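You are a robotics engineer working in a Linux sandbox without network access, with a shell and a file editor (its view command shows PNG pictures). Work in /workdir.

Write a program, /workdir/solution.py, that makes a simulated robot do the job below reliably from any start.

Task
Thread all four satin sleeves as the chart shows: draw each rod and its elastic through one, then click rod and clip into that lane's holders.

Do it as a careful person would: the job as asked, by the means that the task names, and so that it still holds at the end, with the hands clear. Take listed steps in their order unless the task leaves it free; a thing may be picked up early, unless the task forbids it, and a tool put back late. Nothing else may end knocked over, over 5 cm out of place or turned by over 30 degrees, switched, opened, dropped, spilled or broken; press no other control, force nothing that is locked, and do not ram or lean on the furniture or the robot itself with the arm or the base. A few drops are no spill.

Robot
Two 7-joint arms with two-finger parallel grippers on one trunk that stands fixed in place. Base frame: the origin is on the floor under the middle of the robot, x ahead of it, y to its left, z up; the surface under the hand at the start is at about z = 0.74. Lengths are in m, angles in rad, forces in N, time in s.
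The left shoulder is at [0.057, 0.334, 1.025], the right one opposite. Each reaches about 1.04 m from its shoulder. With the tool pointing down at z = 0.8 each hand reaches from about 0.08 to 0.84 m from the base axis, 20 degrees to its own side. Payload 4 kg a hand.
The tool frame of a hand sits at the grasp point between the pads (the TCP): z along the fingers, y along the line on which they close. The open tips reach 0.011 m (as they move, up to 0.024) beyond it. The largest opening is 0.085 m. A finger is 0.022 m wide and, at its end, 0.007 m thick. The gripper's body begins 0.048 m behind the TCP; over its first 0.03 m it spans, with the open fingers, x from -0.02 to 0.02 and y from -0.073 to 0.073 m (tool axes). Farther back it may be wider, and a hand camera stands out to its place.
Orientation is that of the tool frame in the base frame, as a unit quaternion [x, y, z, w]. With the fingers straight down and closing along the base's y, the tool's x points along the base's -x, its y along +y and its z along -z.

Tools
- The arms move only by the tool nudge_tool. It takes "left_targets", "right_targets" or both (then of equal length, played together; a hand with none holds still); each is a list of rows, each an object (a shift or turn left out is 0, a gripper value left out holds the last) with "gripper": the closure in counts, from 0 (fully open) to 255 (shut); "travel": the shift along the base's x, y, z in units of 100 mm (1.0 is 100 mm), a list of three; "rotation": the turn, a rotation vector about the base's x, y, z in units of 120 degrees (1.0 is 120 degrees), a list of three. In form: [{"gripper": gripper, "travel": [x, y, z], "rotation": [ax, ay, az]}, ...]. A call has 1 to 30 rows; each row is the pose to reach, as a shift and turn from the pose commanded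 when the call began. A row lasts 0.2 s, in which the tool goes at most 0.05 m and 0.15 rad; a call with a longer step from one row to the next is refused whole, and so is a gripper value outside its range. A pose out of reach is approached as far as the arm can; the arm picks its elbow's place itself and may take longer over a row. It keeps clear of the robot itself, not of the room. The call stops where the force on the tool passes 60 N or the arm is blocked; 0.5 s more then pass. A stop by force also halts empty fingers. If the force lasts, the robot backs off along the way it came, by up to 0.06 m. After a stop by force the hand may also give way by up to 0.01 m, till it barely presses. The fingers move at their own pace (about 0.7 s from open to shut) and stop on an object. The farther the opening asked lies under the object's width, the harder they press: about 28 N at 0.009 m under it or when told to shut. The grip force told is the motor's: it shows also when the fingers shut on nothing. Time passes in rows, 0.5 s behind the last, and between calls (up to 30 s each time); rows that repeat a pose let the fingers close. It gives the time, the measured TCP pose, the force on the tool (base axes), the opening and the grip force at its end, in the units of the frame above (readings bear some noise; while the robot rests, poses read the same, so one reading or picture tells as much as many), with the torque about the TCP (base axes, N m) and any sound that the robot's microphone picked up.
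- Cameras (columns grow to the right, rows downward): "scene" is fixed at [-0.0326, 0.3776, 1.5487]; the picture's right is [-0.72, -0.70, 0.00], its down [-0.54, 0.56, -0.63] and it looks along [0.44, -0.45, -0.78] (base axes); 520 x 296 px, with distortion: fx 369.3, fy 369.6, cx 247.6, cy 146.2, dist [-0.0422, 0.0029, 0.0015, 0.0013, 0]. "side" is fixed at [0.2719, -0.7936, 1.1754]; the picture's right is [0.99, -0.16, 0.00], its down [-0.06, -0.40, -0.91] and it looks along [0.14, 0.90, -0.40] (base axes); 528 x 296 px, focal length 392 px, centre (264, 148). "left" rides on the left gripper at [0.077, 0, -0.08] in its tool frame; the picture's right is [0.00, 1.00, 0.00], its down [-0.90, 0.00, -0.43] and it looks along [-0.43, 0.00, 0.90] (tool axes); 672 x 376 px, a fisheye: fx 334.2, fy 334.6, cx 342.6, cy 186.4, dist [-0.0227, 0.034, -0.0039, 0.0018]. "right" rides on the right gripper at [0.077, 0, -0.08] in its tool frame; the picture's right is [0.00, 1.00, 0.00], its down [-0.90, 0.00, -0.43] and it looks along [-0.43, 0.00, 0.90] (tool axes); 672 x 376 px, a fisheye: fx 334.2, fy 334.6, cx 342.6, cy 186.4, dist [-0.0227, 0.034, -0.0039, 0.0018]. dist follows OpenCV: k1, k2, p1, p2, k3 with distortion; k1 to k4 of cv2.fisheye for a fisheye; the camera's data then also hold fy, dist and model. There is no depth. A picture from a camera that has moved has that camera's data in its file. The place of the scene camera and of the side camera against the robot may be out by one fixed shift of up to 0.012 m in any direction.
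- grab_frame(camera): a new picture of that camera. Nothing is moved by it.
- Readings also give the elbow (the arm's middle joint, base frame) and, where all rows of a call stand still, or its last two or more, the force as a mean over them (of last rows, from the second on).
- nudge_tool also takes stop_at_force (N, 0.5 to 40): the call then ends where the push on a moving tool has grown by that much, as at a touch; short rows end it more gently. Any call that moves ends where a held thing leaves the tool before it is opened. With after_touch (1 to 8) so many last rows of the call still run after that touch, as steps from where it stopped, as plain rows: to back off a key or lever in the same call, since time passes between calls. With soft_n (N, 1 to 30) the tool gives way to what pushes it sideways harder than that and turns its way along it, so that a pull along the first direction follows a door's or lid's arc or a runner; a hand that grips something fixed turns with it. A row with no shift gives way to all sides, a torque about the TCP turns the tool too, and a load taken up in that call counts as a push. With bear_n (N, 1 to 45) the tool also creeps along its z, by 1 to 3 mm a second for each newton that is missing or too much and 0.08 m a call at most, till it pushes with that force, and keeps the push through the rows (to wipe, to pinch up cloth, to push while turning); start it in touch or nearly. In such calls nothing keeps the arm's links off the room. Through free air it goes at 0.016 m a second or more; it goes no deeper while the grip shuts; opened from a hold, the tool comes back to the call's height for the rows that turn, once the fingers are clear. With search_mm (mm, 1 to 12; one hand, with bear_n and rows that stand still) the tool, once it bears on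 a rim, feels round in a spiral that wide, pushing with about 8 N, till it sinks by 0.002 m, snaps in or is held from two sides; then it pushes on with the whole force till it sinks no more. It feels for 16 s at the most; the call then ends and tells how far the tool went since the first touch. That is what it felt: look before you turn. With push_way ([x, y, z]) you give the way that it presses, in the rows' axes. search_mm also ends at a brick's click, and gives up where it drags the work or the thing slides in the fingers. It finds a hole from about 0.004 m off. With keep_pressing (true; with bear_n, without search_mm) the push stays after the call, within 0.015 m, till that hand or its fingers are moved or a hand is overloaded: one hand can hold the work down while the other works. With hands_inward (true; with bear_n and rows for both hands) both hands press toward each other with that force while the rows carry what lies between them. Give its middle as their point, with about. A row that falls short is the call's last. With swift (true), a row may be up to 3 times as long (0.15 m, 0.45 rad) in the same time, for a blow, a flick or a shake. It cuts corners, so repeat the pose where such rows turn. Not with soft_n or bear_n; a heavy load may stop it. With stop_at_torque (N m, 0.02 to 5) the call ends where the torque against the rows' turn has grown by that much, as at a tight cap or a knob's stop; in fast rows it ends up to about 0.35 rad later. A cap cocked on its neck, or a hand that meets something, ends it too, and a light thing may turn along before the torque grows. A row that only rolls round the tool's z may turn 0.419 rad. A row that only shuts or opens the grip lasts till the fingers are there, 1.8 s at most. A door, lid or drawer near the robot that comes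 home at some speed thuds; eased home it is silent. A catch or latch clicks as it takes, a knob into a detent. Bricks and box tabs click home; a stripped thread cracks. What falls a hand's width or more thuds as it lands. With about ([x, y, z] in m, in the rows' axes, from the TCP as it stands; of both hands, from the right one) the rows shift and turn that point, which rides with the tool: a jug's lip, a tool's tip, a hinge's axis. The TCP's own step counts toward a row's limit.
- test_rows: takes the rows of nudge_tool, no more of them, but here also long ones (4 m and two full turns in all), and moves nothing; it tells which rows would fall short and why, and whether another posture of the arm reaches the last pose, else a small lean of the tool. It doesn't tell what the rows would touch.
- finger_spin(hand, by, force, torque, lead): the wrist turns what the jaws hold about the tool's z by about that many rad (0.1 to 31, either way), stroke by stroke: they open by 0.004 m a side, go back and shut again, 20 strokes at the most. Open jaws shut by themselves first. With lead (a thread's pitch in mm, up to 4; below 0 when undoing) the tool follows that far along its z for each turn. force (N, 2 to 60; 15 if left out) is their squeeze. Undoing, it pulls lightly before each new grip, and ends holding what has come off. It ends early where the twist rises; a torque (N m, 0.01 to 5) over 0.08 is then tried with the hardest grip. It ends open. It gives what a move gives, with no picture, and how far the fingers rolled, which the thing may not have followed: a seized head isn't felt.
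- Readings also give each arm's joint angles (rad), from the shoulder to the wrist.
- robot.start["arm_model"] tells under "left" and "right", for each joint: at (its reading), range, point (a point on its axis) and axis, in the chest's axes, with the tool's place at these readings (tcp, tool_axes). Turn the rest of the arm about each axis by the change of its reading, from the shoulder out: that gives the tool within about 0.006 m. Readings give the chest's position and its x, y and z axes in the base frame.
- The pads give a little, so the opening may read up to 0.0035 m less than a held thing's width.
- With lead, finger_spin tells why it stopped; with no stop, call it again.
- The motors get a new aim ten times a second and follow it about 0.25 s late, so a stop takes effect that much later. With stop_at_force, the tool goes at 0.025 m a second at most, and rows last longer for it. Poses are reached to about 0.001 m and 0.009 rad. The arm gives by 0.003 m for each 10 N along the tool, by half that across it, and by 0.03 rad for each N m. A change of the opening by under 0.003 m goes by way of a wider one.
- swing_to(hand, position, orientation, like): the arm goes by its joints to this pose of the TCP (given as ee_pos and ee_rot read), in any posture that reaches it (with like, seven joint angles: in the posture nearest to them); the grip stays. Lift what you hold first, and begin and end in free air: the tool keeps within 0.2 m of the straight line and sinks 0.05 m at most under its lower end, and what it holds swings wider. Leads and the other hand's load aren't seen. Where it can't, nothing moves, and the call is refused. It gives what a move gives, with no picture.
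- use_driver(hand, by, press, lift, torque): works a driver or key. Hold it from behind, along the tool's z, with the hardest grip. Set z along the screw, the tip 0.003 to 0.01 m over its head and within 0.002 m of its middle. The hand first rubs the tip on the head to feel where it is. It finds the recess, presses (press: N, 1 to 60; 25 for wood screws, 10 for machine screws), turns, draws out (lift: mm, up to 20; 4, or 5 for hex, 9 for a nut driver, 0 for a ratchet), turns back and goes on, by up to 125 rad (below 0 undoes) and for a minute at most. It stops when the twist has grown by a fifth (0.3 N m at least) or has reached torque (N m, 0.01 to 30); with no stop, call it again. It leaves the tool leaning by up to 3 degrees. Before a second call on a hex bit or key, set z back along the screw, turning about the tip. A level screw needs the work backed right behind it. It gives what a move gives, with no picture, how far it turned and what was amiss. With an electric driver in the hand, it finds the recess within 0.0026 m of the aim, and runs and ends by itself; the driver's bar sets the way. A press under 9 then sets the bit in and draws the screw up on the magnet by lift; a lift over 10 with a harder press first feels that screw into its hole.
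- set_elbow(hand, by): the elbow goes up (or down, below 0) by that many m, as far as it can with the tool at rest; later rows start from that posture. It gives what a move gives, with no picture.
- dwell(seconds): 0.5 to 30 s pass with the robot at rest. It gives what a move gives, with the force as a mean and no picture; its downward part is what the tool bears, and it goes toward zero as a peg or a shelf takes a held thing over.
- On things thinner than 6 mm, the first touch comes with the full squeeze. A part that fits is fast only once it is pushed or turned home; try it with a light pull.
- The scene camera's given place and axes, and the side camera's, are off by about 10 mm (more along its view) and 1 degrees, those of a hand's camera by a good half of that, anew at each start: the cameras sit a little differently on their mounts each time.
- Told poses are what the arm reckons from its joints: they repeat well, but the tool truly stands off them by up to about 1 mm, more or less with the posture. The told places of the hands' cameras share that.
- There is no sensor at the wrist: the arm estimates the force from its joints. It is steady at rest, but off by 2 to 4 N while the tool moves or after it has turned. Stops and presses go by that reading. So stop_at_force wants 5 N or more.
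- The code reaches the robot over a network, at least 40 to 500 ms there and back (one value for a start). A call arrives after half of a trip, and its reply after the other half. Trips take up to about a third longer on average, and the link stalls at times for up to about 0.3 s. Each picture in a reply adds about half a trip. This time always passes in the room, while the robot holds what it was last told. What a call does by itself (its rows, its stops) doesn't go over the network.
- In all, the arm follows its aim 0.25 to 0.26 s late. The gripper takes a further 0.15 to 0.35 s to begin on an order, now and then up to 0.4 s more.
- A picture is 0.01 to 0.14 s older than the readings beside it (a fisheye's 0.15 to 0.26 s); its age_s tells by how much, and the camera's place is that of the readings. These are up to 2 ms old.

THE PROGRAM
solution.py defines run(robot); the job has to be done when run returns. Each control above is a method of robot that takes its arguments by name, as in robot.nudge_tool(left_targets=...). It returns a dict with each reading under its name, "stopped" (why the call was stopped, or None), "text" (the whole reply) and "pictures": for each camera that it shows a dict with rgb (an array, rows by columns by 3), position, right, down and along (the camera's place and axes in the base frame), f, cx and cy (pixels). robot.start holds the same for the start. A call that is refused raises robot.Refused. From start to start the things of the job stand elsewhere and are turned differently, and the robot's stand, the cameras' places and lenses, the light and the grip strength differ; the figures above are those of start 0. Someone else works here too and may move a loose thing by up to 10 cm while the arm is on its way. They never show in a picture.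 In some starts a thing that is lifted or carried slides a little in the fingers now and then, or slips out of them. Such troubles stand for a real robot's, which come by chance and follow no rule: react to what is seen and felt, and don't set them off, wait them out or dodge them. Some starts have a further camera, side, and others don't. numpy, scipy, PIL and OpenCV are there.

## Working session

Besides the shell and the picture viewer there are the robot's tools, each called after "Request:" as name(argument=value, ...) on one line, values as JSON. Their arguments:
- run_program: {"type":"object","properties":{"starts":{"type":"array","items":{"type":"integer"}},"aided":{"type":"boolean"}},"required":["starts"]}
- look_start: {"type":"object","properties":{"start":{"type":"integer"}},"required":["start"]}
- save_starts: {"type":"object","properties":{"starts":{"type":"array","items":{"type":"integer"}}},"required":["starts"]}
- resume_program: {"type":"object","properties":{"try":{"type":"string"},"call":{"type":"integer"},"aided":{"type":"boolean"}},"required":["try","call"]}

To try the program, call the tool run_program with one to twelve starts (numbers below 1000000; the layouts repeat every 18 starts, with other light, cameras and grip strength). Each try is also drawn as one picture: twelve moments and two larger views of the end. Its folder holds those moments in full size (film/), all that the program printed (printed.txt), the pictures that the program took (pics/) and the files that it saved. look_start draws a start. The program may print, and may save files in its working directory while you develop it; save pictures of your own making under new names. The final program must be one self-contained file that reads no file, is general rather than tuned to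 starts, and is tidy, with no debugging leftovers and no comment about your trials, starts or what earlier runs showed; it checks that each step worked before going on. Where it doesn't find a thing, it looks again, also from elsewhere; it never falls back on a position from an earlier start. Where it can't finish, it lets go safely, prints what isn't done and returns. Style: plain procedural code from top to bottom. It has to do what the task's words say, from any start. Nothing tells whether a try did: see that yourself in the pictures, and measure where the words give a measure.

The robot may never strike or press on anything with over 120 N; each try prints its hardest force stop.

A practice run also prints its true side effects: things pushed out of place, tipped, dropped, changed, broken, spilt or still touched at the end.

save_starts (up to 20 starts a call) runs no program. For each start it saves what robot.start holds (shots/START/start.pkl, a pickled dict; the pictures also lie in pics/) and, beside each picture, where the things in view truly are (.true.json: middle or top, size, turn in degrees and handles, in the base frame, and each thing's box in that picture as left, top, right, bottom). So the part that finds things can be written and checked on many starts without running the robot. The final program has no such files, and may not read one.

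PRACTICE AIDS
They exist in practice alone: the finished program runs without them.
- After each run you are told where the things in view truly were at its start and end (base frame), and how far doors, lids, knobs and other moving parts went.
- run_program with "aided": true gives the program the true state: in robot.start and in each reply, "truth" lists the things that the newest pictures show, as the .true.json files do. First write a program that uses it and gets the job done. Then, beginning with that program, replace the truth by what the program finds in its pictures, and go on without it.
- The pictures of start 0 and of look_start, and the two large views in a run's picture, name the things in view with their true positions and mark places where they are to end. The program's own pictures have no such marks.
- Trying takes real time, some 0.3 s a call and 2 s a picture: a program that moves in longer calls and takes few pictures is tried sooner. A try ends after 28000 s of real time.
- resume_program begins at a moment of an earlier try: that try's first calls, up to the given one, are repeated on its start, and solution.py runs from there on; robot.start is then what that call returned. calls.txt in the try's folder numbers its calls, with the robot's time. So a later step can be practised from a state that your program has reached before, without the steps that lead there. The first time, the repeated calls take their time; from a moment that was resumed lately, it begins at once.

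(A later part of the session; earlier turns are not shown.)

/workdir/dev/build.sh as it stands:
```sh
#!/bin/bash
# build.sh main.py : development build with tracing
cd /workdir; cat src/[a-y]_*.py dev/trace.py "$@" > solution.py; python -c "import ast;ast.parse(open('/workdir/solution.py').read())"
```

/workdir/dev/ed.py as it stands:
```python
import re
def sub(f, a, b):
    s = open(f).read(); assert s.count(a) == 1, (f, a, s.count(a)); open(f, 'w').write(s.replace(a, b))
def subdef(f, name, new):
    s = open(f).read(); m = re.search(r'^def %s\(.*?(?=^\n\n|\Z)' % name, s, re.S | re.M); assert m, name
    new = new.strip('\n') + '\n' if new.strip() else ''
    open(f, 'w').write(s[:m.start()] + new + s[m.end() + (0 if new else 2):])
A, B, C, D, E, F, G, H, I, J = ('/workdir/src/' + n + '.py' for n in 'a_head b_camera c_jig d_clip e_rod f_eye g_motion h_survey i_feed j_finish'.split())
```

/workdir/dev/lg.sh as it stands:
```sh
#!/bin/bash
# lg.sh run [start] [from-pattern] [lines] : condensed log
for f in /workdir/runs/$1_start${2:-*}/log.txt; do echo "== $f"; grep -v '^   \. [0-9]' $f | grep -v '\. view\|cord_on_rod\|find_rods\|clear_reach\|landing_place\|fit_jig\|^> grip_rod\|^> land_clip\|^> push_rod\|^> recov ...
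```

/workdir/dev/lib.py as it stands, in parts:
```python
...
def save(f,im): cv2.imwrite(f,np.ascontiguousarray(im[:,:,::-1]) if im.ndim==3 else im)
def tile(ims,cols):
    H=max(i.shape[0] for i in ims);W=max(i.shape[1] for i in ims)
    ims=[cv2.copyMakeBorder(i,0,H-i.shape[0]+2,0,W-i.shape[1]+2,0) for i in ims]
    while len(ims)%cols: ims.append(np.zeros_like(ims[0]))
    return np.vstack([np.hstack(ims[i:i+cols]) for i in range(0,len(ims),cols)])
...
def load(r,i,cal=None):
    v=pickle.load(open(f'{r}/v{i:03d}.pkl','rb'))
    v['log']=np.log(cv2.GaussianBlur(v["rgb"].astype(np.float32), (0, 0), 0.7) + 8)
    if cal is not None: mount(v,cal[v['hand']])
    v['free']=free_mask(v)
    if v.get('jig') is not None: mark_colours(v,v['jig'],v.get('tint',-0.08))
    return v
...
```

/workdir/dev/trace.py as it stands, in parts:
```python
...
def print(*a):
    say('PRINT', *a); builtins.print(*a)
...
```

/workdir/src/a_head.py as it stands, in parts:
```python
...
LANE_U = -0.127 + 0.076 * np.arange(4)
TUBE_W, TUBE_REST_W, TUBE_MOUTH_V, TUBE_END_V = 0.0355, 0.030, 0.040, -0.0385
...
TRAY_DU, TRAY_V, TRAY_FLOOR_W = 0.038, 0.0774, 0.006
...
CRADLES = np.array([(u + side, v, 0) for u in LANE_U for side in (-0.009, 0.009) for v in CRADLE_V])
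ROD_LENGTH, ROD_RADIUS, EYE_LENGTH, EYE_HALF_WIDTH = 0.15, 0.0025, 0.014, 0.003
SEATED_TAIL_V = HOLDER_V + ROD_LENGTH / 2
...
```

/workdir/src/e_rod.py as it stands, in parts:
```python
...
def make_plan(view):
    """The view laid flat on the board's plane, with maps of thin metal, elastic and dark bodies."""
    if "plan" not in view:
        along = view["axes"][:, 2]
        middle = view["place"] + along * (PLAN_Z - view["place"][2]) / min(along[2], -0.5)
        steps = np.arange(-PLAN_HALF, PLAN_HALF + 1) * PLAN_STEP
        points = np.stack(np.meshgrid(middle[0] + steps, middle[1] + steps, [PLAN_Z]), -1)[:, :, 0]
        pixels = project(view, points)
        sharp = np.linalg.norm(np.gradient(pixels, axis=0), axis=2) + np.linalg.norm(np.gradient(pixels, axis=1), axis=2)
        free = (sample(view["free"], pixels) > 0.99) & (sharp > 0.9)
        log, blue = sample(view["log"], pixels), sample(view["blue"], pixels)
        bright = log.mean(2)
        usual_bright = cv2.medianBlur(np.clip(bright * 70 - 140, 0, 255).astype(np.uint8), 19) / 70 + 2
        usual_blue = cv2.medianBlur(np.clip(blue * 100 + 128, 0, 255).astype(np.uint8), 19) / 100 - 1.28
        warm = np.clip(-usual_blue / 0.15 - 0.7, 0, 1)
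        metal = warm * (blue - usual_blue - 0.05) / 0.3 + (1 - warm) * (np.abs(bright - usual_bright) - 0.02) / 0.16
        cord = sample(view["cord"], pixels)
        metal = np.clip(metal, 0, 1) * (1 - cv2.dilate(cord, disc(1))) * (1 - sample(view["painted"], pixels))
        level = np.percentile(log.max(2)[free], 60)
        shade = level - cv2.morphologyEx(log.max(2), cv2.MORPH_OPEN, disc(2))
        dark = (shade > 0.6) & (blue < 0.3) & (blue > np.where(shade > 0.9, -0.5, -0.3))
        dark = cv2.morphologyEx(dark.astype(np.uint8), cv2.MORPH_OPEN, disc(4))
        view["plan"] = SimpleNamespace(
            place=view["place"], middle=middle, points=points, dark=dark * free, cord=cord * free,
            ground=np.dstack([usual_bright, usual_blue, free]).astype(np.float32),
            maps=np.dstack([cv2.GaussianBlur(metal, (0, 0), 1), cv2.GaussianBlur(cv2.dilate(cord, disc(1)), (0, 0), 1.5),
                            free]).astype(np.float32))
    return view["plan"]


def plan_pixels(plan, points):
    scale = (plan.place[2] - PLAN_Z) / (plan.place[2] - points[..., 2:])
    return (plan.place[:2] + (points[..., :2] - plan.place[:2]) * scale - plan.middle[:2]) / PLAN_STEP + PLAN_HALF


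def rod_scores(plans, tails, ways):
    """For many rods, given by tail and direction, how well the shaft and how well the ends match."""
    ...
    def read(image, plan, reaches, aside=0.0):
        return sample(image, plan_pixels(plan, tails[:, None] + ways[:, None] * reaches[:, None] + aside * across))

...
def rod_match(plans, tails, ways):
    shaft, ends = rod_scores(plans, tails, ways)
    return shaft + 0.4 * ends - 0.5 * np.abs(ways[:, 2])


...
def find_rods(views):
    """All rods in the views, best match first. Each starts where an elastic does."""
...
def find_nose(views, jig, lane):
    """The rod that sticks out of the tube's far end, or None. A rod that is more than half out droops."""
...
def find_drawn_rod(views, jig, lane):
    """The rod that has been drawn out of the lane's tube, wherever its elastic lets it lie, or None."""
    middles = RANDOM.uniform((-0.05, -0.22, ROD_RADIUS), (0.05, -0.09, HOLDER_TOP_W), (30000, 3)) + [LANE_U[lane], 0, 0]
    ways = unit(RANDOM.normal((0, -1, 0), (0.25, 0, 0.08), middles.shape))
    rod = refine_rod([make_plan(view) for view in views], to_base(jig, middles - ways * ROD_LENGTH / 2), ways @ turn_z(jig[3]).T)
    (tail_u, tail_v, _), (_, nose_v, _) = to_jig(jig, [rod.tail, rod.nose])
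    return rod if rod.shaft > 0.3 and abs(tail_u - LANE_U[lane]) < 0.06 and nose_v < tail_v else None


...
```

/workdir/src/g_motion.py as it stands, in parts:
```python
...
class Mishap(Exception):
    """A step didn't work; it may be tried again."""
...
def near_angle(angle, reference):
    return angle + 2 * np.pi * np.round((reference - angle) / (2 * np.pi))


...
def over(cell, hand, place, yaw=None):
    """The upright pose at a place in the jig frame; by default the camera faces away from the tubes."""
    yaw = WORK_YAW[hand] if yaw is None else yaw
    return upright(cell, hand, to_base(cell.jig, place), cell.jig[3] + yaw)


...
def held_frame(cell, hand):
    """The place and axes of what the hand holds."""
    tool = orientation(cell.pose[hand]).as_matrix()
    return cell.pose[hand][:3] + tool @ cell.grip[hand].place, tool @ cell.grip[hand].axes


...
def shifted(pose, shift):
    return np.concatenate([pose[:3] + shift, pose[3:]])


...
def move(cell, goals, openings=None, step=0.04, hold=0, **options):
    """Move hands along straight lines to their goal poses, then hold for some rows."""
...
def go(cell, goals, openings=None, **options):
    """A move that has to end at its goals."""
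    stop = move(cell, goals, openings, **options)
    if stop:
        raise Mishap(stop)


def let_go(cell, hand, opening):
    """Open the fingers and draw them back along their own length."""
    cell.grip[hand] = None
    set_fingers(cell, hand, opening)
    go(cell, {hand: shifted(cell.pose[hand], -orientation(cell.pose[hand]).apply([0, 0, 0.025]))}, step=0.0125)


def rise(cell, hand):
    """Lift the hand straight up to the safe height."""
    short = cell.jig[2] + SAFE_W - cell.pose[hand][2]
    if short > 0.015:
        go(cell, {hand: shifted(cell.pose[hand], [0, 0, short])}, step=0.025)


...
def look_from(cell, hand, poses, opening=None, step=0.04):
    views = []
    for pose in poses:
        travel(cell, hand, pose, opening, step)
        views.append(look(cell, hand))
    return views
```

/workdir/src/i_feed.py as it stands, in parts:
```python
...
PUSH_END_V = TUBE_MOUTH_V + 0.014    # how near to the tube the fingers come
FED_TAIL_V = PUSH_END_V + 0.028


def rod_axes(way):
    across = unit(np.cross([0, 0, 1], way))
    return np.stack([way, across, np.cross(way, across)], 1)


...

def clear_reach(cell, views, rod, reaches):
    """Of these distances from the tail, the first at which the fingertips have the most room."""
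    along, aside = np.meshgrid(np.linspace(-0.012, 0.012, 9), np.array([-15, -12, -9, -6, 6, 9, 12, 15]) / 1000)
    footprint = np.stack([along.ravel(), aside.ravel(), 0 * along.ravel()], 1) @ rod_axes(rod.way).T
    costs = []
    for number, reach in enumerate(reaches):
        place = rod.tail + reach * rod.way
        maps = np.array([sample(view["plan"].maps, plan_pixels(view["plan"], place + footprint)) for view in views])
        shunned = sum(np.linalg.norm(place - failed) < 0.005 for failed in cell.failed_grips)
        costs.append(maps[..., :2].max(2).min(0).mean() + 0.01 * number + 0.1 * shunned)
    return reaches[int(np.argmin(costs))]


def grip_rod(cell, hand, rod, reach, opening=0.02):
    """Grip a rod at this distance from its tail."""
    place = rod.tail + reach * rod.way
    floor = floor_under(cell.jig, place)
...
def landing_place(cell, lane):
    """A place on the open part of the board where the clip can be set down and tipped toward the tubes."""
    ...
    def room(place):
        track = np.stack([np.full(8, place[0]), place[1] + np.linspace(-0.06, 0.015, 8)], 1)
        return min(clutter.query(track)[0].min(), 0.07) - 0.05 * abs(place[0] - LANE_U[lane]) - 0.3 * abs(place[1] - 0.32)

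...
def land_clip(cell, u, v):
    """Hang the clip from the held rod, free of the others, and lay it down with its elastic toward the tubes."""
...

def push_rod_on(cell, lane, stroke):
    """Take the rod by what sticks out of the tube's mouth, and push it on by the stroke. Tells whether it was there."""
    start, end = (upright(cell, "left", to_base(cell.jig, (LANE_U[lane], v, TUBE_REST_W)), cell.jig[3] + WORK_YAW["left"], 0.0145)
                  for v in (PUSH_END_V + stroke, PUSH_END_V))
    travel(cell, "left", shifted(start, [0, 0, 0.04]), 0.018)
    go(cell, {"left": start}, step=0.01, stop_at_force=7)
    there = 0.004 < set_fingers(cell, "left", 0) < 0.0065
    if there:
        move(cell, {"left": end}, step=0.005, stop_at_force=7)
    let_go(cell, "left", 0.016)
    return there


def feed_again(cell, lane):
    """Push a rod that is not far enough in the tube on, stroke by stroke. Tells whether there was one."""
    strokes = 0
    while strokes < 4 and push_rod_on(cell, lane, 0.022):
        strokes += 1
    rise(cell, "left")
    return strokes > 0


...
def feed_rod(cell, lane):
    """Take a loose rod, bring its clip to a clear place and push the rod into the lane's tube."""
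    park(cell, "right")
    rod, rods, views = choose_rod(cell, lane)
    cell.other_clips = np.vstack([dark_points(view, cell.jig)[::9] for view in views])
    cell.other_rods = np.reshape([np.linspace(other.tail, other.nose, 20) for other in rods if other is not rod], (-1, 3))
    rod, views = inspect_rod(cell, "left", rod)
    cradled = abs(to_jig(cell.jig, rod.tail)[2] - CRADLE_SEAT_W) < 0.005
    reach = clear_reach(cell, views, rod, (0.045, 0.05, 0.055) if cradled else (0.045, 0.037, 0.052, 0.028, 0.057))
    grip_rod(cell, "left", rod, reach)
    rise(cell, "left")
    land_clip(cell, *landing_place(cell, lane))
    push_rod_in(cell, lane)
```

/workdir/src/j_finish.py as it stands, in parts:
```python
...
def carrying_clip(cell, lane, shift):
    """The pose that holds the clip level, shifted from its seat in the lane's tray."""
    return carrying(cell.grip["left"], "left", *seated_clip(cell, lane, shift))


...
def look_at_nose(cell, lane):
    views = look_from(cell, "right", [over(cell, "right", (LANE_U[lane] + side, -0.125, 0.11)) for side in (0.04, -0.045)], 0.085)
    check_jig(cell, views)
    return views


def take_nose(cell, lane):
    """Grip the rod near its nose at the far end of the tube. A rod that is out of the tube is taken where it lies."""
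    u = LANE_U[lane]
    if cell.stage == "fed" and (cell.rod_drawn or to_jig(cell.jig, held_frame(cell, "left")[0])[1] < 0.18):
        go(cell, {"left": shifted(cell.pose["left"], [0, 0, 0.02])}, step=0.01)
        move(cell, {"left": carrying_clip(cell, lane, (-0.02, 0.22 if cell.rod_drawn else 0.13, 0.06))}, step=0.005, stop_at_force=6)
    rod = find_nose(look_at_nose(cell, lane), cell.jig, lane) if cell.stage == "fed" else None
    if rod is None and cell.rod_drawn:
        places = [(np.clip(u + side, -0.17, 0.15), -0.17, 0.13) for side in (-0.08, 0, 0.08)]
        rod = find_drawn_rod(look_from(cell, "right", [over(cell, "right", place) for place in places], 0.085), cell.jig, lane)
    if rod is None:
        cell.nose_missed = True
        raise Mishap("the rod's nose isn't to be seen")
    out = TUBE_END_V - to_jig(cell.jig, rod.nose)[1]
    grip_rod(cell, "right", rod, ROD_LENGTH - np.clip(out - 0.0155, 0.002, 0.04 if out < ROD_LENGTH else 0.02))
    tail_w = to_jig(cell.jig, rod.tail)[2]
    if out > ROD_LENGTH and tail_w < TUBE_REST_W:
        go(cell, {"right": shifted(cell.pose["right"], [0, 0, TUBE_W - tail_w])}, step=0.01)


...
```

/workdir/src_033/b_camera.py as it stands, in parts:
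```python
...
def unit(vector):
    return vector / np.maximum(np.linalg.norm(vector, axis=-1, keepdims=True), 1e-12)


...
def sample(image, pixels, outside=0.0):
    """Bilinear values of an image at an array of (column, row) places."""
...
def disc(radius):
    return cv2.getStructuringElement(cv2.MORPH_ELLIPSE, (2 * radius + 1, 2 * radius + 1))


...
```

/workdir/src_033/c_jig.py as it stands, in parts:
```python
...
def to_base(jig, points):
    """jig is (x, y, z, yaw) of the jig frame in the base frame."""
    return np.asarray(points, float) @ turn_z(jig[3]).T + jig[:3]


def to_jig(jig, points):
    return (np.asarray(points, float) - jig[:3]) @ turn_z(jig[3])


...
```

Request:
run_program(starts=[0,7,14,13], aided=true)

```text
start 0: the program ran to its end; ended at 590 s after 343 calls; force stops 0; side effects: none; picture: runs/035_start0/film.png
truly, at the start (base frame, m): elastic cord middle [0.305, 0.106, 0.755]; stop clip middle [0.298, 0.175, 0.771], turned -90.0 degrees; jig rod middle [0.292, -0.011, 0.766], turned -90.0 degrees; elastic cord middle [0.361, 0.16, 0.753]; stop clip middle [0.412, 0.257, 0.759], turned -169.0 degrees; jig rod middle [0.368, -0.011, 0.766], turned -90.0 degrees; elastic cord middle [0.361, 0.141, 0.757]; stop clip middle [0.295, 0.238, 0.765], turned -129.0 degrees; jig rod middle [0.444, -0.009, 0.767], turned -90.0 degrees; elastic cord middle [0.581, 0.102, 0.754]; stop clip middle [0.605, 0.121, 0.766], turned -1.0 degrees; jig rod middle [0.52, -0.011, 0.766], turned -90.0 degrees; threading jig middle [0.419, -0.146, 0.773], turned -90.0 degrees; threading chart middle [0.647, -0.13, 0.886], turned -90.0 degrees
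truly, at the end (base frame, m): elastic cord middle [0.305, 0.106, 0.755]; stop clip middle [0.298, 0.175, 0.771], turned -90.0 degrees; jig rod middle [0.292, -0.01, 0.766], turned -90.0 degrees; elastic cord middle [0.388, 0.167, 0.753]; stop clip middle [0.413, 0.258, 0.759], turned -168.0 degrees; jig rod middle [0.368, -0.011, 0.766], turned -90.0 degrees; elastic cord middle [0.456, -0.004, 0.756]; stop clip middle [0.461, 0.137, 0.771], turned -94.0 degrees; jig rod middle [0.438, -0.192, 0.754], turned -95.0 degrees; elastic cord middle [0.525, -0.146, 0.773]; stop clip middle [0.558, -0.055, 0.778], turned -89.0 degrees; jig rod middle [0.52, -0.321, 0.771], turned -90.0 degrees; threading jig middle [0.419, -0.146, 0.773], turned -90.0 degrees; threading chart middle [0.647, -0.13, 0.886], turned -90.0 degrees
white lane: injected
blue lane: injected
blue lane: the fingers didn't close on the rod alone
blue lane: the fingers didn't close on the rod alone
blue lane: the fingers didn't close on the rod alone
blue lane: the fingers didn't close on the rod alone
blue lane: the fingers didn't close on the rod alone
blue lane: the fingers didn't close on the rod alone
blue lane: the fingers didn't close on the rod alone
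blue lane: the fingers didn't close on the rod alone
blue lane: the fingers didn't close on the rod alone
blue lane: the fingers didn't close on the rod alone
blue lane: the fingers didn't close on the rod alone
not done: the blue lane
not done: the yellow lane
not done: the red lane

start 7: the program ran to its end; ended at 628 s after 333 calls; force stops 0; side effects: none; picture: runs/035_start7/film.png
truly, at the start (base frame, m): elastic cord middle [0.252, 0.124, 0.754]; stop clip middle [0.241, 0.245, 0.759], turned -101.0 degrees; jig rod middle [0.247, -0.024, 0.766], turned -91.0 degrees; elastic cord middle [0.359, 0.132, 0.753]; stop clip middle [0.404, 0.207, 0.77], turned 101.0 degrees; jig rod middle [0.323, -0.025, 0.766], turned -91.0 degrees; elastic cord middle [0.458, 0.076, 0.755]; stop clip middle [0.572, 0.099, 0.764], turned -150.0 degrees; jig rod middle [0.399, -0.026, 0.766], turned -91.0 degrees; elastic cord middle [0.521, 0.144, 0.752]; stop clip middle [0.51, 0.205, 0.77], turned 38.0 degrees; jig rod middle [0.475, -0.027, 0.766], turned -91.0 degrees; threading chart middle [0.597, -0.18, 0.886], turned -90.0 degrees; threading jig middle [0.373, -0.161, 0.773], turned -91.0 degrees
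truly, at the end (base frame, m): elastic cord middle [0.252, 0.124, 0.754]; stop clip middle [0.241, 0.245, 0.759], turned -101.0 degrees; jig rod middle [0.247, -0.024, 0.766], turned -91.0 degrees; elastic cord middle [0.351, 0.137, 0.753]; stop clip middle [0.396, 0.207, 0.77], turned 90.0 degrees; jig rod middle [0.323, -0.025, 0.766], turned -91.0 degrees; elastic cord middle [0.405, -0.019, 0.758]; stop clip middle [0.416, 0.119, 0.771], turned -92.0 degrees; jig rod middle [0.385, -0.206, 0.755], turned -100.0 degrees; elastic cord middle [0.483, -0.159, 0.773]; stop clip middle [0.512, -0.071, 0.778], turned -90.0 degrees; jig rod middle [0.472, -0.337, 0.771], turned -91.0 degrees; threading jig middle [0.373, -0.161, 0.773], turned -91.0 degrees; threading chart middle [0.597, -0.18, 0.886], turned -90.0 degrees
white lane: injected
blue lane: injected
blue lane: the rod has been moved
blue lane: the rod has been moved
blue lane: the rod has been moved
blue lane: the rod has been moved
blue lane: the rod has been moved
blue lane: the rod has been moved
blue lane: the rod has been moved
blue lane: the rod has been moved
blue lane: the rod has been moved
blue lane: the rod has been moved
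blue lane: the rod has been moved
not done: the blue lane
not done: the yellow lane
not done: the red lane

start 14: the program ran to its end; ended at 943 s after 590 calls; force stops 0; side effects: none; picture: runs/035_start14/film.png
truly, at the start (base frame, m): elastic cord middle [0.449, 0.319, 0.742]; stop clip middle [0.499, 0.269, 0.759], turned 162.0 degrees; jig rod middle [0.435, 0.471, 0.742], turned 101.0 degrees; elastic cord middle [0.586, 0.257, 0.754]; stop clip middle [0.594, 0.252, 0.765], turned -92.0 degrees; jig rod middle [0.554, 0.413, 0.742], turned 101.0 degrees; elastic cord middle [0.43, 0.135, 0.755]; stop clip middle [0.368, 0.215, 0.771], turned -102.0 degrees; jig rod middle [0.454, 0.005, 0.766], turned -90.0 degrees; elastic cord middle [0.543, 0.122, 0.755]; stop clip middle [0.536, 0.191, 0.771], turned -90.0 degrees; jig rod middle [0.53, 0.005, 0.766], turned -90.0 degrees; threading chart middle [0.652, -0.181, 0.886], turned -90.0 degrees; threading jig middle [0.43, -0.13, 0.773], turned -90.0 degrees
truly, at the end (base frame, m): elastic cord middle [0.468, 0.014, 0.754]; stop clip middle [0.492, -0.04, 0.778], turned -90.0 degrees; jig rod middle [0.452, 0.205, 0.754], turned 95.0 degrees; elastic cord middle [0.586, 0.257, 0.754]; stop clip middle [0.594, 0.252, 0.765], turned -92.0 degrees; jig rod middle [0.554, 0.413, 0.742], turned 101.0 degrees; elastic cord middle [0.454, -0.2, 0.775]; stop clip middle [0.437, -0.061, 0.769], turned -43.0 degrees; jig rod middle [0.443, -0.235, 0.765], turned 100.0 degrees; elastic cord middle [0.542, -0.133, 0.772]; stop clip middle [0.568, -0.039, 0.778], turned -91.0 degrees; jig rod middle [0.53, -0.305, 0.771], turned -90.0 degrees; threading jig middle [0.43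, -0.13, 0.773], turned -90.0 degrees; threading chart middle [0.652, -0.181, 0.886], turned -90.0 degrees
white lane: injected
white lane: the rod's nose isn't to be seen
white lane: the rod's nose isn't to be seen
white lane: the rod's nose isn't to be seen
white lane: the rod's nose isn't to be seen
blue lane: injected
blue lane: the rod's nose isn't to be seen
blue lane: stopped in row 15 (right hand): the force on the tool changed by as much as was asked; the commanded pose now lies on the row's line, as far along as the tool got
blue lane: the rod doesn't lie in its holder
blue lane: the rod's nose isn't to be seen
blue lane: the rod's nose isn't to be seen
blue lane: the rod's nose isn't to be seen
blue lane: the rod's nose isn't to be seen
blue lane: the rod's nose isn't to be seen
blue lane: the rod's nose isn't to be seen
blue lane: the rod's nose isn't to be seen
blue lane: the rod's nose isn't to be seen
not done: the blue lane
not done: the yellow lane
not done: the red lane

start 13: the program ran to its end; ended at 1181 s after 769 calls; force stops 0; side effects: none; picture: runs/035_start13/film.png
truly, at the start (base frame, m): elastic cord middle [0.274, 0.224, 0.752]; stop clip middle [0.267, 0.304, 0.761], turned 25.0 degrees; jig rod middle [0.25, 0.046, 0.766], turned -90.0 degrees; elastic cord middle [0.339, 0.163, 0.755]; stop clip middle [0.332, 0.232, 0.771], turned -90.0 degrees; jig rod middle [0.326, 0.046, 0.766], turned -90.0 degrees; elastic cord middle [0.493, 0.179, 0.753]; stop clip middle [0.561, 0.21, 0.768], turned -5.0 degrees; jig rod middle [0.402, 0.047, 0.766], turned -90.0 degrees; elastic cord middle [0.461, 0.228, 0.753]; stop clip middle [0.394, 0.322, 0.759], turned -10.0 degrees; jig rod middle [0.478,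 0.047, 0.766], turned -90.0 degrees; threading chart middle [0.597, -0.08, 0.886], turned -90.0 degrees; threading jig middle [0.378, -0.089, 0.773], turned -90.0 degrees
truly, at the end (base frame, m): elastic cord middle [0.332, -0.087, 0.772]; stop clip middle [0.365, 0.002, 0.778], turned -90.0 degrees; jig rod middle [0.327, -0.264, 0.771], turned -90.0 degrees; elastic cord middle [0.415, -0.091, 0.772]; stop clip middle [0.441, 0.002, 0.778], turned -91.0 degrees; jig rod middle [0.403, -0.263, 0.771], turned -90.0 degrees; elastic cord middle [0.433, 0.125, 0.761]; stop clip middle [0.419, 0.181, 0.766], turned -93.0 degrees; jig rod middle [0.407, 0.066, 0.761], turned -103.0 degrees; elastic cord middle [0.488, -0.086, 0.772]; stop clip middle [0.517, 0.002, 0.778], turned -90.0 degrees; jig rod middle [0.479, -0.263, 0.771], turned -90.0 degrees; threading jig middle [0.378, -0.089, 0.773], turned -90.0 degrees; threading chart middle [0.597, -0.08, 0.886], turned -90.0 degrees
white lane: injected
white lane: the rod's nose isn't to be seen
white lane: the rod's nose isn't to be seen
blue lane: injected
blue lane: the fingers met something beside the rod
blue lane: the fingers met something beside the rod
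yellow lane: the fingers met something beside the rod
yellow lane: the fingers met something beside the rod
yellow lane: injected
red lane: the fingers met something beside the rod
red lane: the fingers met something beside the rod
red lane: the fingers met something beside the rod
red lane: the fingers met something beside the rod
red lane: the fingers met something beside the rod
red lane: the fingers met something beside the rod
red lane: the fingers met something beside the rod
red lane: the fingers met something beside the rod
red lane: the fingers met something beside the rod
red lane: the fingers met something beside the rod
red lane: the fingers met something beside the rod
red lane: the fingers met something beside the rod
not done: the red lane
```

```bash
cd /workdir; W=170 dev/lg.sh 035 0 "FAULT rod beside" 7;  sed -n '/FAULT rod beside/,$p' runs/035_start0/log.txt | sed -n '/^> grip_rod/,/^PRINT/p' | head -9 | cut -c1-150; W=170 dev/lg.sh 035 7 "FAULT rod beside" 7; W=170 dev/lg.sh 035 14 "FAULT insertion" 70 | grep -v refit
```

```text
== /workdir/runs/035_start0/log.txt
> FAULT rod beside
PRINT blue lane: injected
> take_nose 2
  = find_nose rod [34.8, 23.0, 48.5]>[12.1, -119.0, 5.9] 1.15 0.00 err [5.6, -2.1, 24.2] yaw -4.1
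PRINT blue lane: the fingers didn't close on the rod alone
> take_nose 2
  = find_nose rod [34.8, 23.0, 48.5]>[12.1, -119.0, 5.9] 1.16 0.00 err [4.4, -2.1, 24.2] yaw -4.1
> grip_rod 0.11
   . 377.3 r [18.1, -81.3, 102.7] [-99.0, 0.0, 0.0] F [0.3, 1.4, -1.0] w 0.0195 e -0.19  
   . 378.5 r [17.6, -80.3, 67.9] [-99.0, 0.0, 0.0] F [0.1, 0.8, -0.7] w 0.0195 e -0.18  
   . view 46 right
   . 381.6 r [18.0, -80.5, 32.8] [-99.0, 0.0, 0.0] F [1.1, 0.2, -0.8] w 0.0195 e -0.17  
   . 383.4 r [17.9, -80.6, 32.7] [-99.0, 0.0, 0.0] F [0.9, 0.4, -0.1] w 0.0 e -0.17  
PRINT blue lane: the fingers didn't close on the rod alone
> grip_rod 0.11
   . 396.7 r [17.9, -80.7, 102.6] [-99.0, 0.0, 0.0] F [-1.0, -0.5, -0.2] w 0.0199 e -0.19  
== /workdir/runs/035_start7/log.txt
> FAULT rod beside
PRINT blue lane: injected
> take_nose 2
  = find_nose rod [33.6, 31.3, 34.2]>[7.0, -116.1, 25.3] 0.86 0.00 err [10.2, 12.4, 22.0] yaw -1.0
PRINT blue lane: the rod has been moved
> take_nose 2
  = find_nose rod [33.3, 38.4, 34.6]>[9.6, -109.5, 25.7] 0.86 0.00 err [11.6, 10.1, 27.4] yaw -0.9
== /workdir/runs/035_start14/log.txt
> FAULT insertion
PRINT white lane: injected
> take_clip 3
  = fit_clip clip [-19.6, 233.5, 0.1] yaw -117 tilt 8 sc 0.69 0.82 err [-0.2, 1.3, -0.4] true -117.0 7
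> take_nose 3
  = find_nose None
PRINT white lane: the rod's nose isn't to be seen
  = clear_place [0.4848, 0.1263, 0.8219]
> feed_again 3
> take_clip 3
  = fit_clip clip [49.0, 243.1, 2.1] yaw -115 tilt 2 sc 0.62 0.96 err [-0.0, 1.1, 0.6] true -116.0 3
> take_nose 3
  = find_nose None
PRINT white lane: the rod's nose isn't to be seen
  = clear_place [0.4849, 0.1261, 0.8219]
> feed_again 3
> take_clip 3
  = fit_clip clip [48.9, 242.5, 2.3] yaw -114 tilt 2 sc 0.62 0.95 err [0.5, 0.4, 1.0] true -114.0 2
> take_nose 3
  = find_nose None
PRINT white lane: the rod's nose isn't to be seen
  = clear_place [0.4898, 0.1258, 0.8219]
> feed_again 3
> take_clip 3
  = fit_clip clip [54.1, 242.7, 2.2] yaw -114 tilt 1 sc 0.62 0.94 err [0.4, 0.2, 1.1] true -114.0 2
> take_nose 3
  = find_nose None
PRINT white lane: the rod's nose isn't to be seen
  = clear_place [0.4896, 0.1259, 0.8219]
> feed_again 3
> take_clip 3
  = fit_clip clip [54.9, 241.8, 2.9] yaw -113 tilt 2 sc 0.62 0.92 err [-0.0, 0.6, 1.6] true -114.0 2
> take_nose 3
  = find_nose rod [93.2, 91.3, 30.0]>[102.2, -58.5, 30.0] 1.00 0.00 err [-4.2, 1.3, -0.1] yaw 2.2
> draw_through 3
> press_clip 3
> lay_rod 3
  = find_eye eye off -1.5 roll 0 [0.95 0.84 0.82 0.89] true [101.8, -177.0, 18.0] off -1.5 tilt 0
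> roll_rod 3 [0]
> press_rod 3
> feed_rod 2
  = inspect_rod [rod [24.4, 209.8, 14.5]>[24.7, 59.8, 14.9] 0.67 0.89 err [-0.3, 0.6, 0.6] yaw -0.0, []]
> FAULT carry
PRINT blue lane: injected
> feed_rod 2
  = inspect_rod [rod [24.6, 49.9, 14.7]>[23.2, 199.8, 10.8] 0.53 0.36 err [-0.7, 4.4, -2.3] yaw -179.7, []]
> take_clip 2
  = fit_clip clip [-180.9, 188.4, 38.9] yaw 177 tilt 123 sc 0.28 -0.16 err [-170.4, 67.8, -7.1] true -106.0 98
  = fit_clip clip [-182.5, 178.4, 15.1] yaw 86 tilt 108 sc 0.16 0.00 err [-190.1, 38.6, -12.5] true -106.0 98
  = fit_clip clip [46.4, 407.6, -14.5] yaw 163 tilt 1 sc 0.61 0.15 err [2.0, 1.3, -2.2] true 162.0 0
  = fit_clip clip [45.5, 406.1, -12.5] yaw 162 tilt 0 sc 0.63 0.64 err [1.1, -0.2, -0.1] true 162.0 0
> turn_clip 2
  = clear_place [0.4548, 0.1256, 0.822]
  = clear_place [0.4548, 0.1256, 0.822]
  = fit_clip clip [27.2, 244.5, 3.6] yaw -90 tilt 7 sc 0.64 0.96 err [-0.7, 0.8, 0.4] true -90.0 7
> take_nose 2
```

```bash
cd /workdir; sed -n '/^> feed_again/,/^> take_clip/p' runs/035_start14/log.txt | grep -v "^> push_rod_on" | awk '/w 0.00|feed_again/' | head -14 | cut -c1-110; sed -n '/^> feed_rod 0/,$p' runs/035_start13/log.txt | grep -v "fit_jig\|cord_on" | sed -n '/inspect_rod/,/PRINT/p' | grep -v "view\|grip_rod" | awk 'NR<=6 || /inspect_rod|clear_reach|stopped/' | head -18 | cut -c1-150; grep -n "view\|inspect_rod" runs/035_start14/log.txt | grep -B2 "24.6, 49.9"| cut -c1-60;  grep -n "view\|inspect_rod" runs/035_start13/log.txt | tail -4 | cut -c1-60
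```

```text
> feed_again 3
   . 145.5 l [101.1, 76.4, 43.6] [90.0, 0.0, 0.0] F [-0.3, 1.9, 0.2] w 0.0053 e 0.25  
   . 147.1 l [100.9, 67.8, 45.5] [90.0, 0.0, -0.0] F [0.3, -1.0, 2.6] w 0.0053 e 0.24 stopped in row 5 (left h
   . 156.7 l [101.0, 76.8, 43.1] [90.0, 0.0, 0.0] F [1.6, -0.2, 0.4] w 0.0053 e 0.25  
   . 158.0 l [101.0, 75.7, 44.2] [90.0, -0.0, 0.0] F [-2.2, -0.8, 1.2] w 0.0053 e 0.25 stopped in row 3 (left 
   . 168.2 l [100.8, 76.4, 43.6] [90.0, 0.0, 0.0] F [-1.7, -1.8, 2.1] w 0.0053 e 0.25  
   . 169.6 l [101.0, 74.3, 44.4] [90.0, -0.0, -0.0] F [-2.1, -1.4, 2.5] w 0.0053 e 0.25 stopped in row 3 (left
   . 179.6 l [100.8, 77.0, 43.9] [90.0, 0.0, 0.0] F [0.1, 2.1, 1.1] w 0.0053 e 0.25  
   . 180.9 l [101.0, 75.9, 44.2] [90.0, 0.0, 0.0] F [0.8, -0.9, 2.2] w 0.0053 e 0.25 stopped in row 3 (left ha
> feed_again 3
   . 223.6 l [101.4, 76.7, 44.2] [90.0, 0.0, 0.0] F [-1.8, -1.0, -0.1] w 0.0053 e 0.25  
   . 224.9 l [101.4, 75.2, 44.8] [90.0, 0.0, -0.0] F [-0.9, 2.7, 2.1] w 0.0053 e 0.25 stopped in row 3 (left h
   . 234.7 l [100.9, 76.0, 44.3] [90.0, 0.0, 0.0] F [-1.7, 1.3, 1.4] w 0.0053 e 0.26  
   . 236.0 l [100.6, 75.5, 44.3] [90.0, -0.0, 0.0] F [-1.9, 1.6, 2.2] w 0.0053 e 0.26 stopped in row 3 (left h
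  = inspect_rod [rod [48.5, 229.1, 0.2]>[11.7, 84.3, 13.7] 0.59 0.69 err [0.8, 2.7, -1.9] yaw -1.2, []]
  = clear_reach 0.052
   . 954.1 l [35.2, 179.6, 93.5] [76.0, 0.0, 0.0] F [-0.7, 0.2, 2.5] w 0.0205 e 0.39  
   . 955.2 l [35.7, 179.8, 58.1] [76.0, 0.0, 0.0] F [-1.6, -1.7, 0.2] w 0.0205 e 0.38  
   . 957.9 l [36.1, 179.8, 38.6] [76.0, -0.0, -0.0] F [-0.3, 1.0, 2.4] w 0.0205 e 0.37 stopped in row 7 (left hand): the force on the tool changed by 
PRINT red lane: the fingers met something beside the rod
  = inspect_rod [rod [48.1, 229.3, 0.2]>[11.6, 84.4, 13.2] 0.61 0.71 err [0.6, 3.0, -2.1] yaw -1.1, []]
  = clear_reach 0.057
   . 977.7 l [34.3, 174.3, 38.5] [76.0, 0.0, -0.0] F [2.2, -0.6, 0.0] w 0.0205 e 0.36 stopped in row 8 (left hand): the force on the tool changed by a
  = inspect_rod [rod [47.5, 227.6, 0.5]>[10.7, 82.6, 11.5] 0.62 0.74 err [0.0, 1.3, -2.9] yaw -1.2, []]
  = clear_reach 0.045
   . 998.0 l [36.1, 183.5, 38.5] [76.0, -0.0, 0.0] F [-0.3, 0.5, -1.0] w 0.0195 e 0.37 stopped in row 8 (left hand): the force on the tool changed by 
  = inspect_rod [rod [46.5, 225.0, 5.4]>[10.9, 79.4, 12.5] 0.59 0.50 err [-0.5, -1.4, 0.1] yaw -0.7, []]
  = clear_reach 0.052
   . 1017.7 l [34.9, 174.8, 38.5] [76.0, 0.0, 0.0] F [0.2, -1.3, 1.9] w 0.0198 e 0.36 stopped in row 8 (left hand): the force on the tool changed by a
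  = inspect_rod [rod [48.2, 228.8, -0.1]>[11.7, 84.0, 13.1] 0.61 0.70 err [0.9, 2.4, -2.3] yaw -1.2, []]
  = clear_reach 0.045
   . 1036.9 l [36.5, 185.8, 38.4] [76.0, -0.0, -0.0] F [0.0, 0.2, 1.6] w 0.0198 e 0.37 stopped in row 8 (left hand): the force on the tool changed by 
470:   . view 62 left
472:   . view 63 left
473:  = inspect_rod [rod [24.6, 49.9, 14.7]>[23.2, 199.8, 10
1063:   . view 167 left
1065:   . view 168 left
1066:  = inspect_rod [rod [47.6, 229.3, 1.2]>[11.8, 84.1, 13
1071:   . view 169 left
```

```bash
cd /workdir; cat > /tmp/t.py <<'E'
exec(open('/workdir/dev/lib.py').read())
save('v/m.png',tile([load('runs/035_start14',i)['rgb'] for i in (62,63)]+[load('runs/035_start13',i)['rgb'] for i in (167,168)],2))
V=[load('runs/035_start14',i) for i in (62,63)]; j=V[0]['jig']; P=[make_plan(v) for v in V]
a,b=to_base(j,[[0.0246,0.0499,0.0147],[0.0232,0.1998,0.0108]])
for t,w in ((a,unit(b-a)),(b,unit(a-b))):
    s=np.arange(-0.012,0.013,0.003)[:,None]
    print(np.round(rod_scores(P,t+s*w,np.tile(w,(len(s),1))),2))
E
python /tmp/t.py
```

```text
[[0.49 0.51 0.51 0.52 0.53 0.5  0.48 0.49 0.48]
 [0.15 0.16 0.28 0.31 0.36 0.25 0.09 0.11 0.1 ]]
[[0.49 0.53 0.53 0.51 0.51 0.5  0.46 0.46 0.45]
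 [0.19 0.29 0.34 0.31 0.36 0.29 0.07 0.04 0.02]]
```

View /workdir/v/m.png

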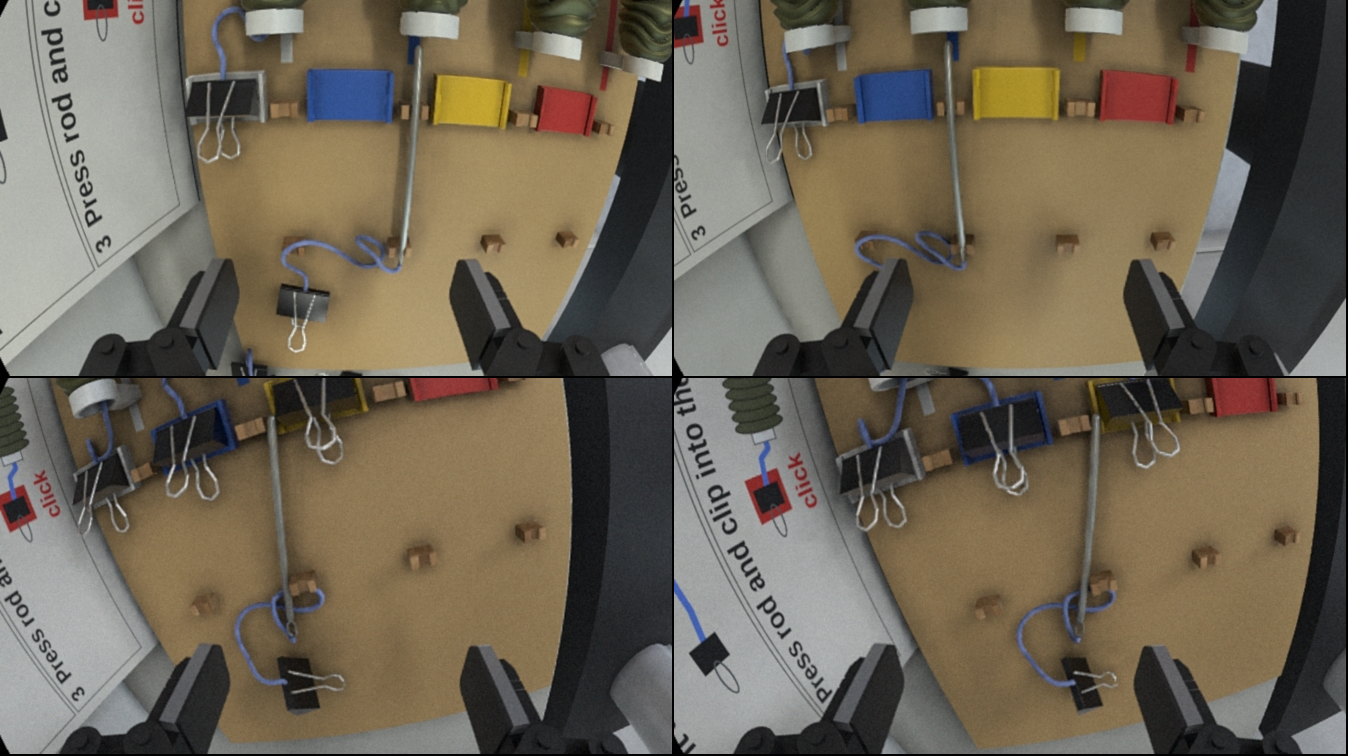

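```bash
cd /workdir; cat > /tmp/e6.py <<'E'
import sys; sys.path.insert(0,'/workdir/dev')
from ed import *
sub(E,'''dark=dark * free, cord=cord * free,
''','''dark=dark * free, cord=cord * free,
            near_cord=cv2.dilate(cv2.GaussianBlur(cord, (0, 0), 1) * free, disc(7)).astype(np.float32),
''')
sub(E,'''    return shaft + 0.4 * ends - 0.5 * np.abs(ways[:, 2])
''','''    tied = np.mean([sample(plan.near_cord, plan_pixels(plan, tails)) for plan in plans], 0)
    return shaft + 0.4 * ends - 0.5 * np.abs(ways[:, 2]) - 0.15 * np.clip(1 - 2 * tied, 0, 1)
''')
subdef(I,'clear_reach','''
def clear_reach(cell, views, rod, reaches):
    """Of these distances from the tail, the first at which the fingertips have the most room."""
    axes = rod_axes(rod.way)
    along, aside = np.meshgrid(np.linspace(-0.012, 0.012, 9), np.array([-15, -12, -9, -6, 6, 9, 12, 15]) / 1000)
    footprint = np.stack([along.ravel(), aside.ravel(), 0 * along.ravel()], 1) @ axes.T
    fixtures = to_base(cell.jig, np.vstack([CRADLES, TRAYS]))
    costs = []
    for number, reach in enumerate(reaches):
        place = rod.tail + reach * rod.way
        maps = np.array([sample(view["plan"].maps, plan_pixels(view["plan"], place + footprint)) for view in views])
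        blocked = np.all(np.abs((fixtures - place) @ axes)[:, :2] < [0.016, 0.02], axis=1).any()
        shunned = sum(np.linalg.norm(place - failed) < 0.007 for failed in cell.failed_grips)
        costs.append(maps[..., :2].max(2).min(0).mean() + 0.01 * number + 0.15 * shunned + 0.5 * blocked + 0.3 * (reach > LONGEST_REACH))
    return reaches[int(np.argmin(costs))]
''')
sub(A,'''ROD_LENGTH, ROD_RADIUS''','''TRAYS = np.array([(u + TRAY_DU + du, TRAY_V + dv, 0) for u in LANE_U for du in (-0.02, 0, 0.02) for dv in (-0.012, 0.012, 0.035)])
ROD_LENGTH, ROD_RADIUS''')
sub(I,'''FED_TAIL_V = PUSH_END_V + 0.028
''','''FED_TAIL_V = PUSH_END_V + 0.028
LONGEST_REACH = 0.06                 # a rod that is held farther from its tail can't be pushed half way in
''')
sub(I,'''    reach = clear_reach(cell, views, rod, (0.045, 0.05, 0.055) if cradled else (0.045, 0.037, 0.052, 0.028, 0.057))
    grip_rod(cell, "left", rod, reach)
    rise(cell, "left")
    land_clip(cell, *landing_place(cell, lane))
''','''    reaches = (0.045, 0.05, 0.055) if cradled else (0.045, 0.037, 0.052, 0.028, 0.057, 0.02)
    reach = clear_reach(cell, views, rod, reaches + (0.075, 0.09, 0.105, 0.12))
    grip_rod(cell, "left", rod, reach)
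    rise(cell, "left")
    if reach > LONGEST_REACH:
        raise Mishap("the rod has to be laid down and taken nearer to its tail")
    land_clip(cell, *landing_place(cell, lane))
''')
sub(I,'''def push_rod_on(cell, lane, stroke):
    """Take the rod by what sticks out of the tube's mouth, and push it on by the stroke. Tells whether it was there."""
''','''def push_rod_on(cell, lane, stroke, tilt=0.0):
    """Take the rod by what sticks out of the tube's mouth, and push it on by the stroke. Tells whether it was there.

    The tilt raises the tail of a rod that droops.
    """
''')
sub(I,'''        move(cell, {"left": end}, step=0.005, stop_at_force=7)
    let_go(cell, "left", 0.016)''','''        move(cell, {"left": end + np.array([0, 0, 0.06, 0, 1, 0]) * tilt}, step=0.005, stop_at_force=7)
    let_go(cell, "left", 0.016)''')
sub(I,"push_rod_on(cell, lane, 0.022):","push_rod_on(cell, lane, 0.022, 0.09):")
sub(J,'''    if cell.stage == "fed" and (cell.rod_drawn or to_jig(cell.jig, held_frame(cell, "left")[0])[1] < 0.18):
        go(cell, {"left": shifted(cell.pose["left"], [0, 0, 0.02])}, step=0.01)
        move(cell, {"left": carrying_clip(cell, lane, (-0.02, 0.22 if cell.rod_drawn else 0.13, 0.06))}, step=0.005, stop_at_force=6)
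''','''    if not cell.rod_drawn and to_jig(cell.jig, held_frame(cell, "left")[0])[1] < 0.18:
        go(cell, {"left": carrying_clip(cell, lane, (-0.02, 0.13, 0.06))}, step=0.01)
''')
sub(J,'''    rod = find_nose(look_at_nose(cell, lane), cell.jig, lane) if cell.stage == "fed" else None
    if rod is None and cell.rod_drawn:
        places = [(np.clip(u + side, -0.17, 0.15), -0.17, 0.13) for side in (-0.08, 0, 0.08)]
        rod = find_drawn_rod(look_from(cell, "right", [over(cell, "right", place) for place in places], 0.085), cell.jig, lane)
''','''    views = look_at_nose(cell, lane)
    if cell.rod_drawn:
        places = [(np.clip(u + side, -0.17, 0.15), -0.18, 0.13) for side in (-0.08, 0.08)]
        views += look_from(cell, "right", [over(cell, "right", place) for place in places], 0.085)
    rod = (find_drawn_rod(views, cell.jig, lane) if cell.rod_drawn else None) or find_nose(views, cell.jig, lane)
''')
sub(E,'''    (tail_u, tail_v, _), (_, nose_v, _) = to_jig(jig, [rod.tail, rod.nose])
    return rod if rod.shaft > 0.3 and abs(tail_u - LANE_U[lane]) < 0.06 and nose_v < tail_v else None
''','''    (tail_u, tail_v, _), (_, nose_v, _) = to_jig(jig, [rod.tail, rod.nose])
    return rod if rod.shaft > 0.3 and abs(tail_u - LANE_U[lane]) < 0.05 and nose_v < tail_v < TUBE_END_V + 0.01 else None
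''')
E
python /tmp/e6.py; ls dev; cat > dev/t_rodall.py <<'E'
exec(open('/workdir/dev/lib.py').read())
import re
from multiprocessing import Pool
def one(a):
    r,ids=a
    V=[load(r,i) for i in ids]; j=V[0]['jig']
    rods=[x for x in find_rods(V) if to_jig(j,x.tail)[1]>TUBE_END_V]
    T=[t for t in V[1]['truth'] if t['name']=='jig rod' and 0.06<to_jig(j,t['centre'])[1]]
    out=[]
    for x in rods:
        c=(x.tail+x.nose)/2; t=min(T,key=lambda t:np.linalg.norm(c-t['centre']))
        e=np.linalg.norm(c-t['centre']); y=abs(near_angle(np.arctan2(x.way[1],x.way[0])-np.radians(t['yaw']),0))
        out.append('ok' if e<0.008 and y<0.1 else 'BAD(%.0f,%.0f;%.2f,%.2f)'%(e*1000,y*57,x.shaft,x.ends))
    return r[5:],ids[0],sum(to_jig(j,t['centre'])[1]<0.25 for t in T),out
jobs=[]
for f in sorted(glob.glob('runs/03[35]_start*/log.txt')):
    L=open(f).read().split('\n'); n=0
    for i,l in enumerate(L):
        if l.startswith('> feed_rod') and n<5:
            ids=[int(m.group(1)) for x in L[i:i+14] for m in [re.search(r'view (\d+) left',x)] if m][:2]
            if len(ids)==2: jobs.append((os.path.dirname(f),ids)); n+=1
R=Pool(2).map(one,jobs)
print(len(R),sum(x[2] for x in R),sum(x[3].count('ok') for x in R))
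for x in R:
    if x[3].count('ok')!=len(x[3]) or len(x[3])<x[2]: print(x)
E
time python dev/t_rodall.py
```

```text
base0.py
base1.py
build.sh
cal0.pk
camlib.py
common.py
drag.py
ed.py
fitlib.py
hang.py
lg.sh
lib.py
measure_jig.py
mont.py
old
show.py
stub.py
survey.py
t_clip.py
t_eye.py
t_eye0.py
t_eye2.py
t_nose.py
t_post.py
t_post2.py
t_post3.py
t_press.py
t_rod.py
t_roll.py
t_seq.py
t_stand.py
t_tmp.py
trace.py
x_elbow.py
x_fault.py
x_land.py
x_press.py
x_seat.py
x_stub.py
x_twist.py
47 114 113
('033_start12', 10, np.int64(3), ['ok', 'ok', 'ok', 'BAD(11,0;0.53,0.34)'])
('033_start12', 27, np.int64(2), ['ok', 'ok', 'BAD(24,179;0.40,0.62)'])
('033_start14', 10, np.int64(2), ['ok', 'ok', 'BAD(12,3;0.31,0.42)'])
('033_start14', 46, np.int64(0), ['BAD(35,3;0.32,0.30)'])
('033_start15', 25, np.int64(3), ['ok', 'ok'])
('033_start16', 10, np.int64(4), ['ok', 'ok', 'ok', 'ok', 'BAD(328,33;0.30,0.40)'])
('033_start16', 31, np.int64(3), ['ok', 'ok', 'ok', 'BAD(166,54;0.40,0.44)'])
('035_start14', 10, np.int64(2), ['ok', 'ok', 'BAD(28,4;0.35,0.42)'])
('035_start14', 51, np.int64(1), ['ok', 'BAD(50,2;0.30,0.42)'])
real	0m21.867s
user	0m39.512s
sys	0m1.215s
```

```bash
cd /workdir; dev/build.sh
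```

```text
(no output)
```

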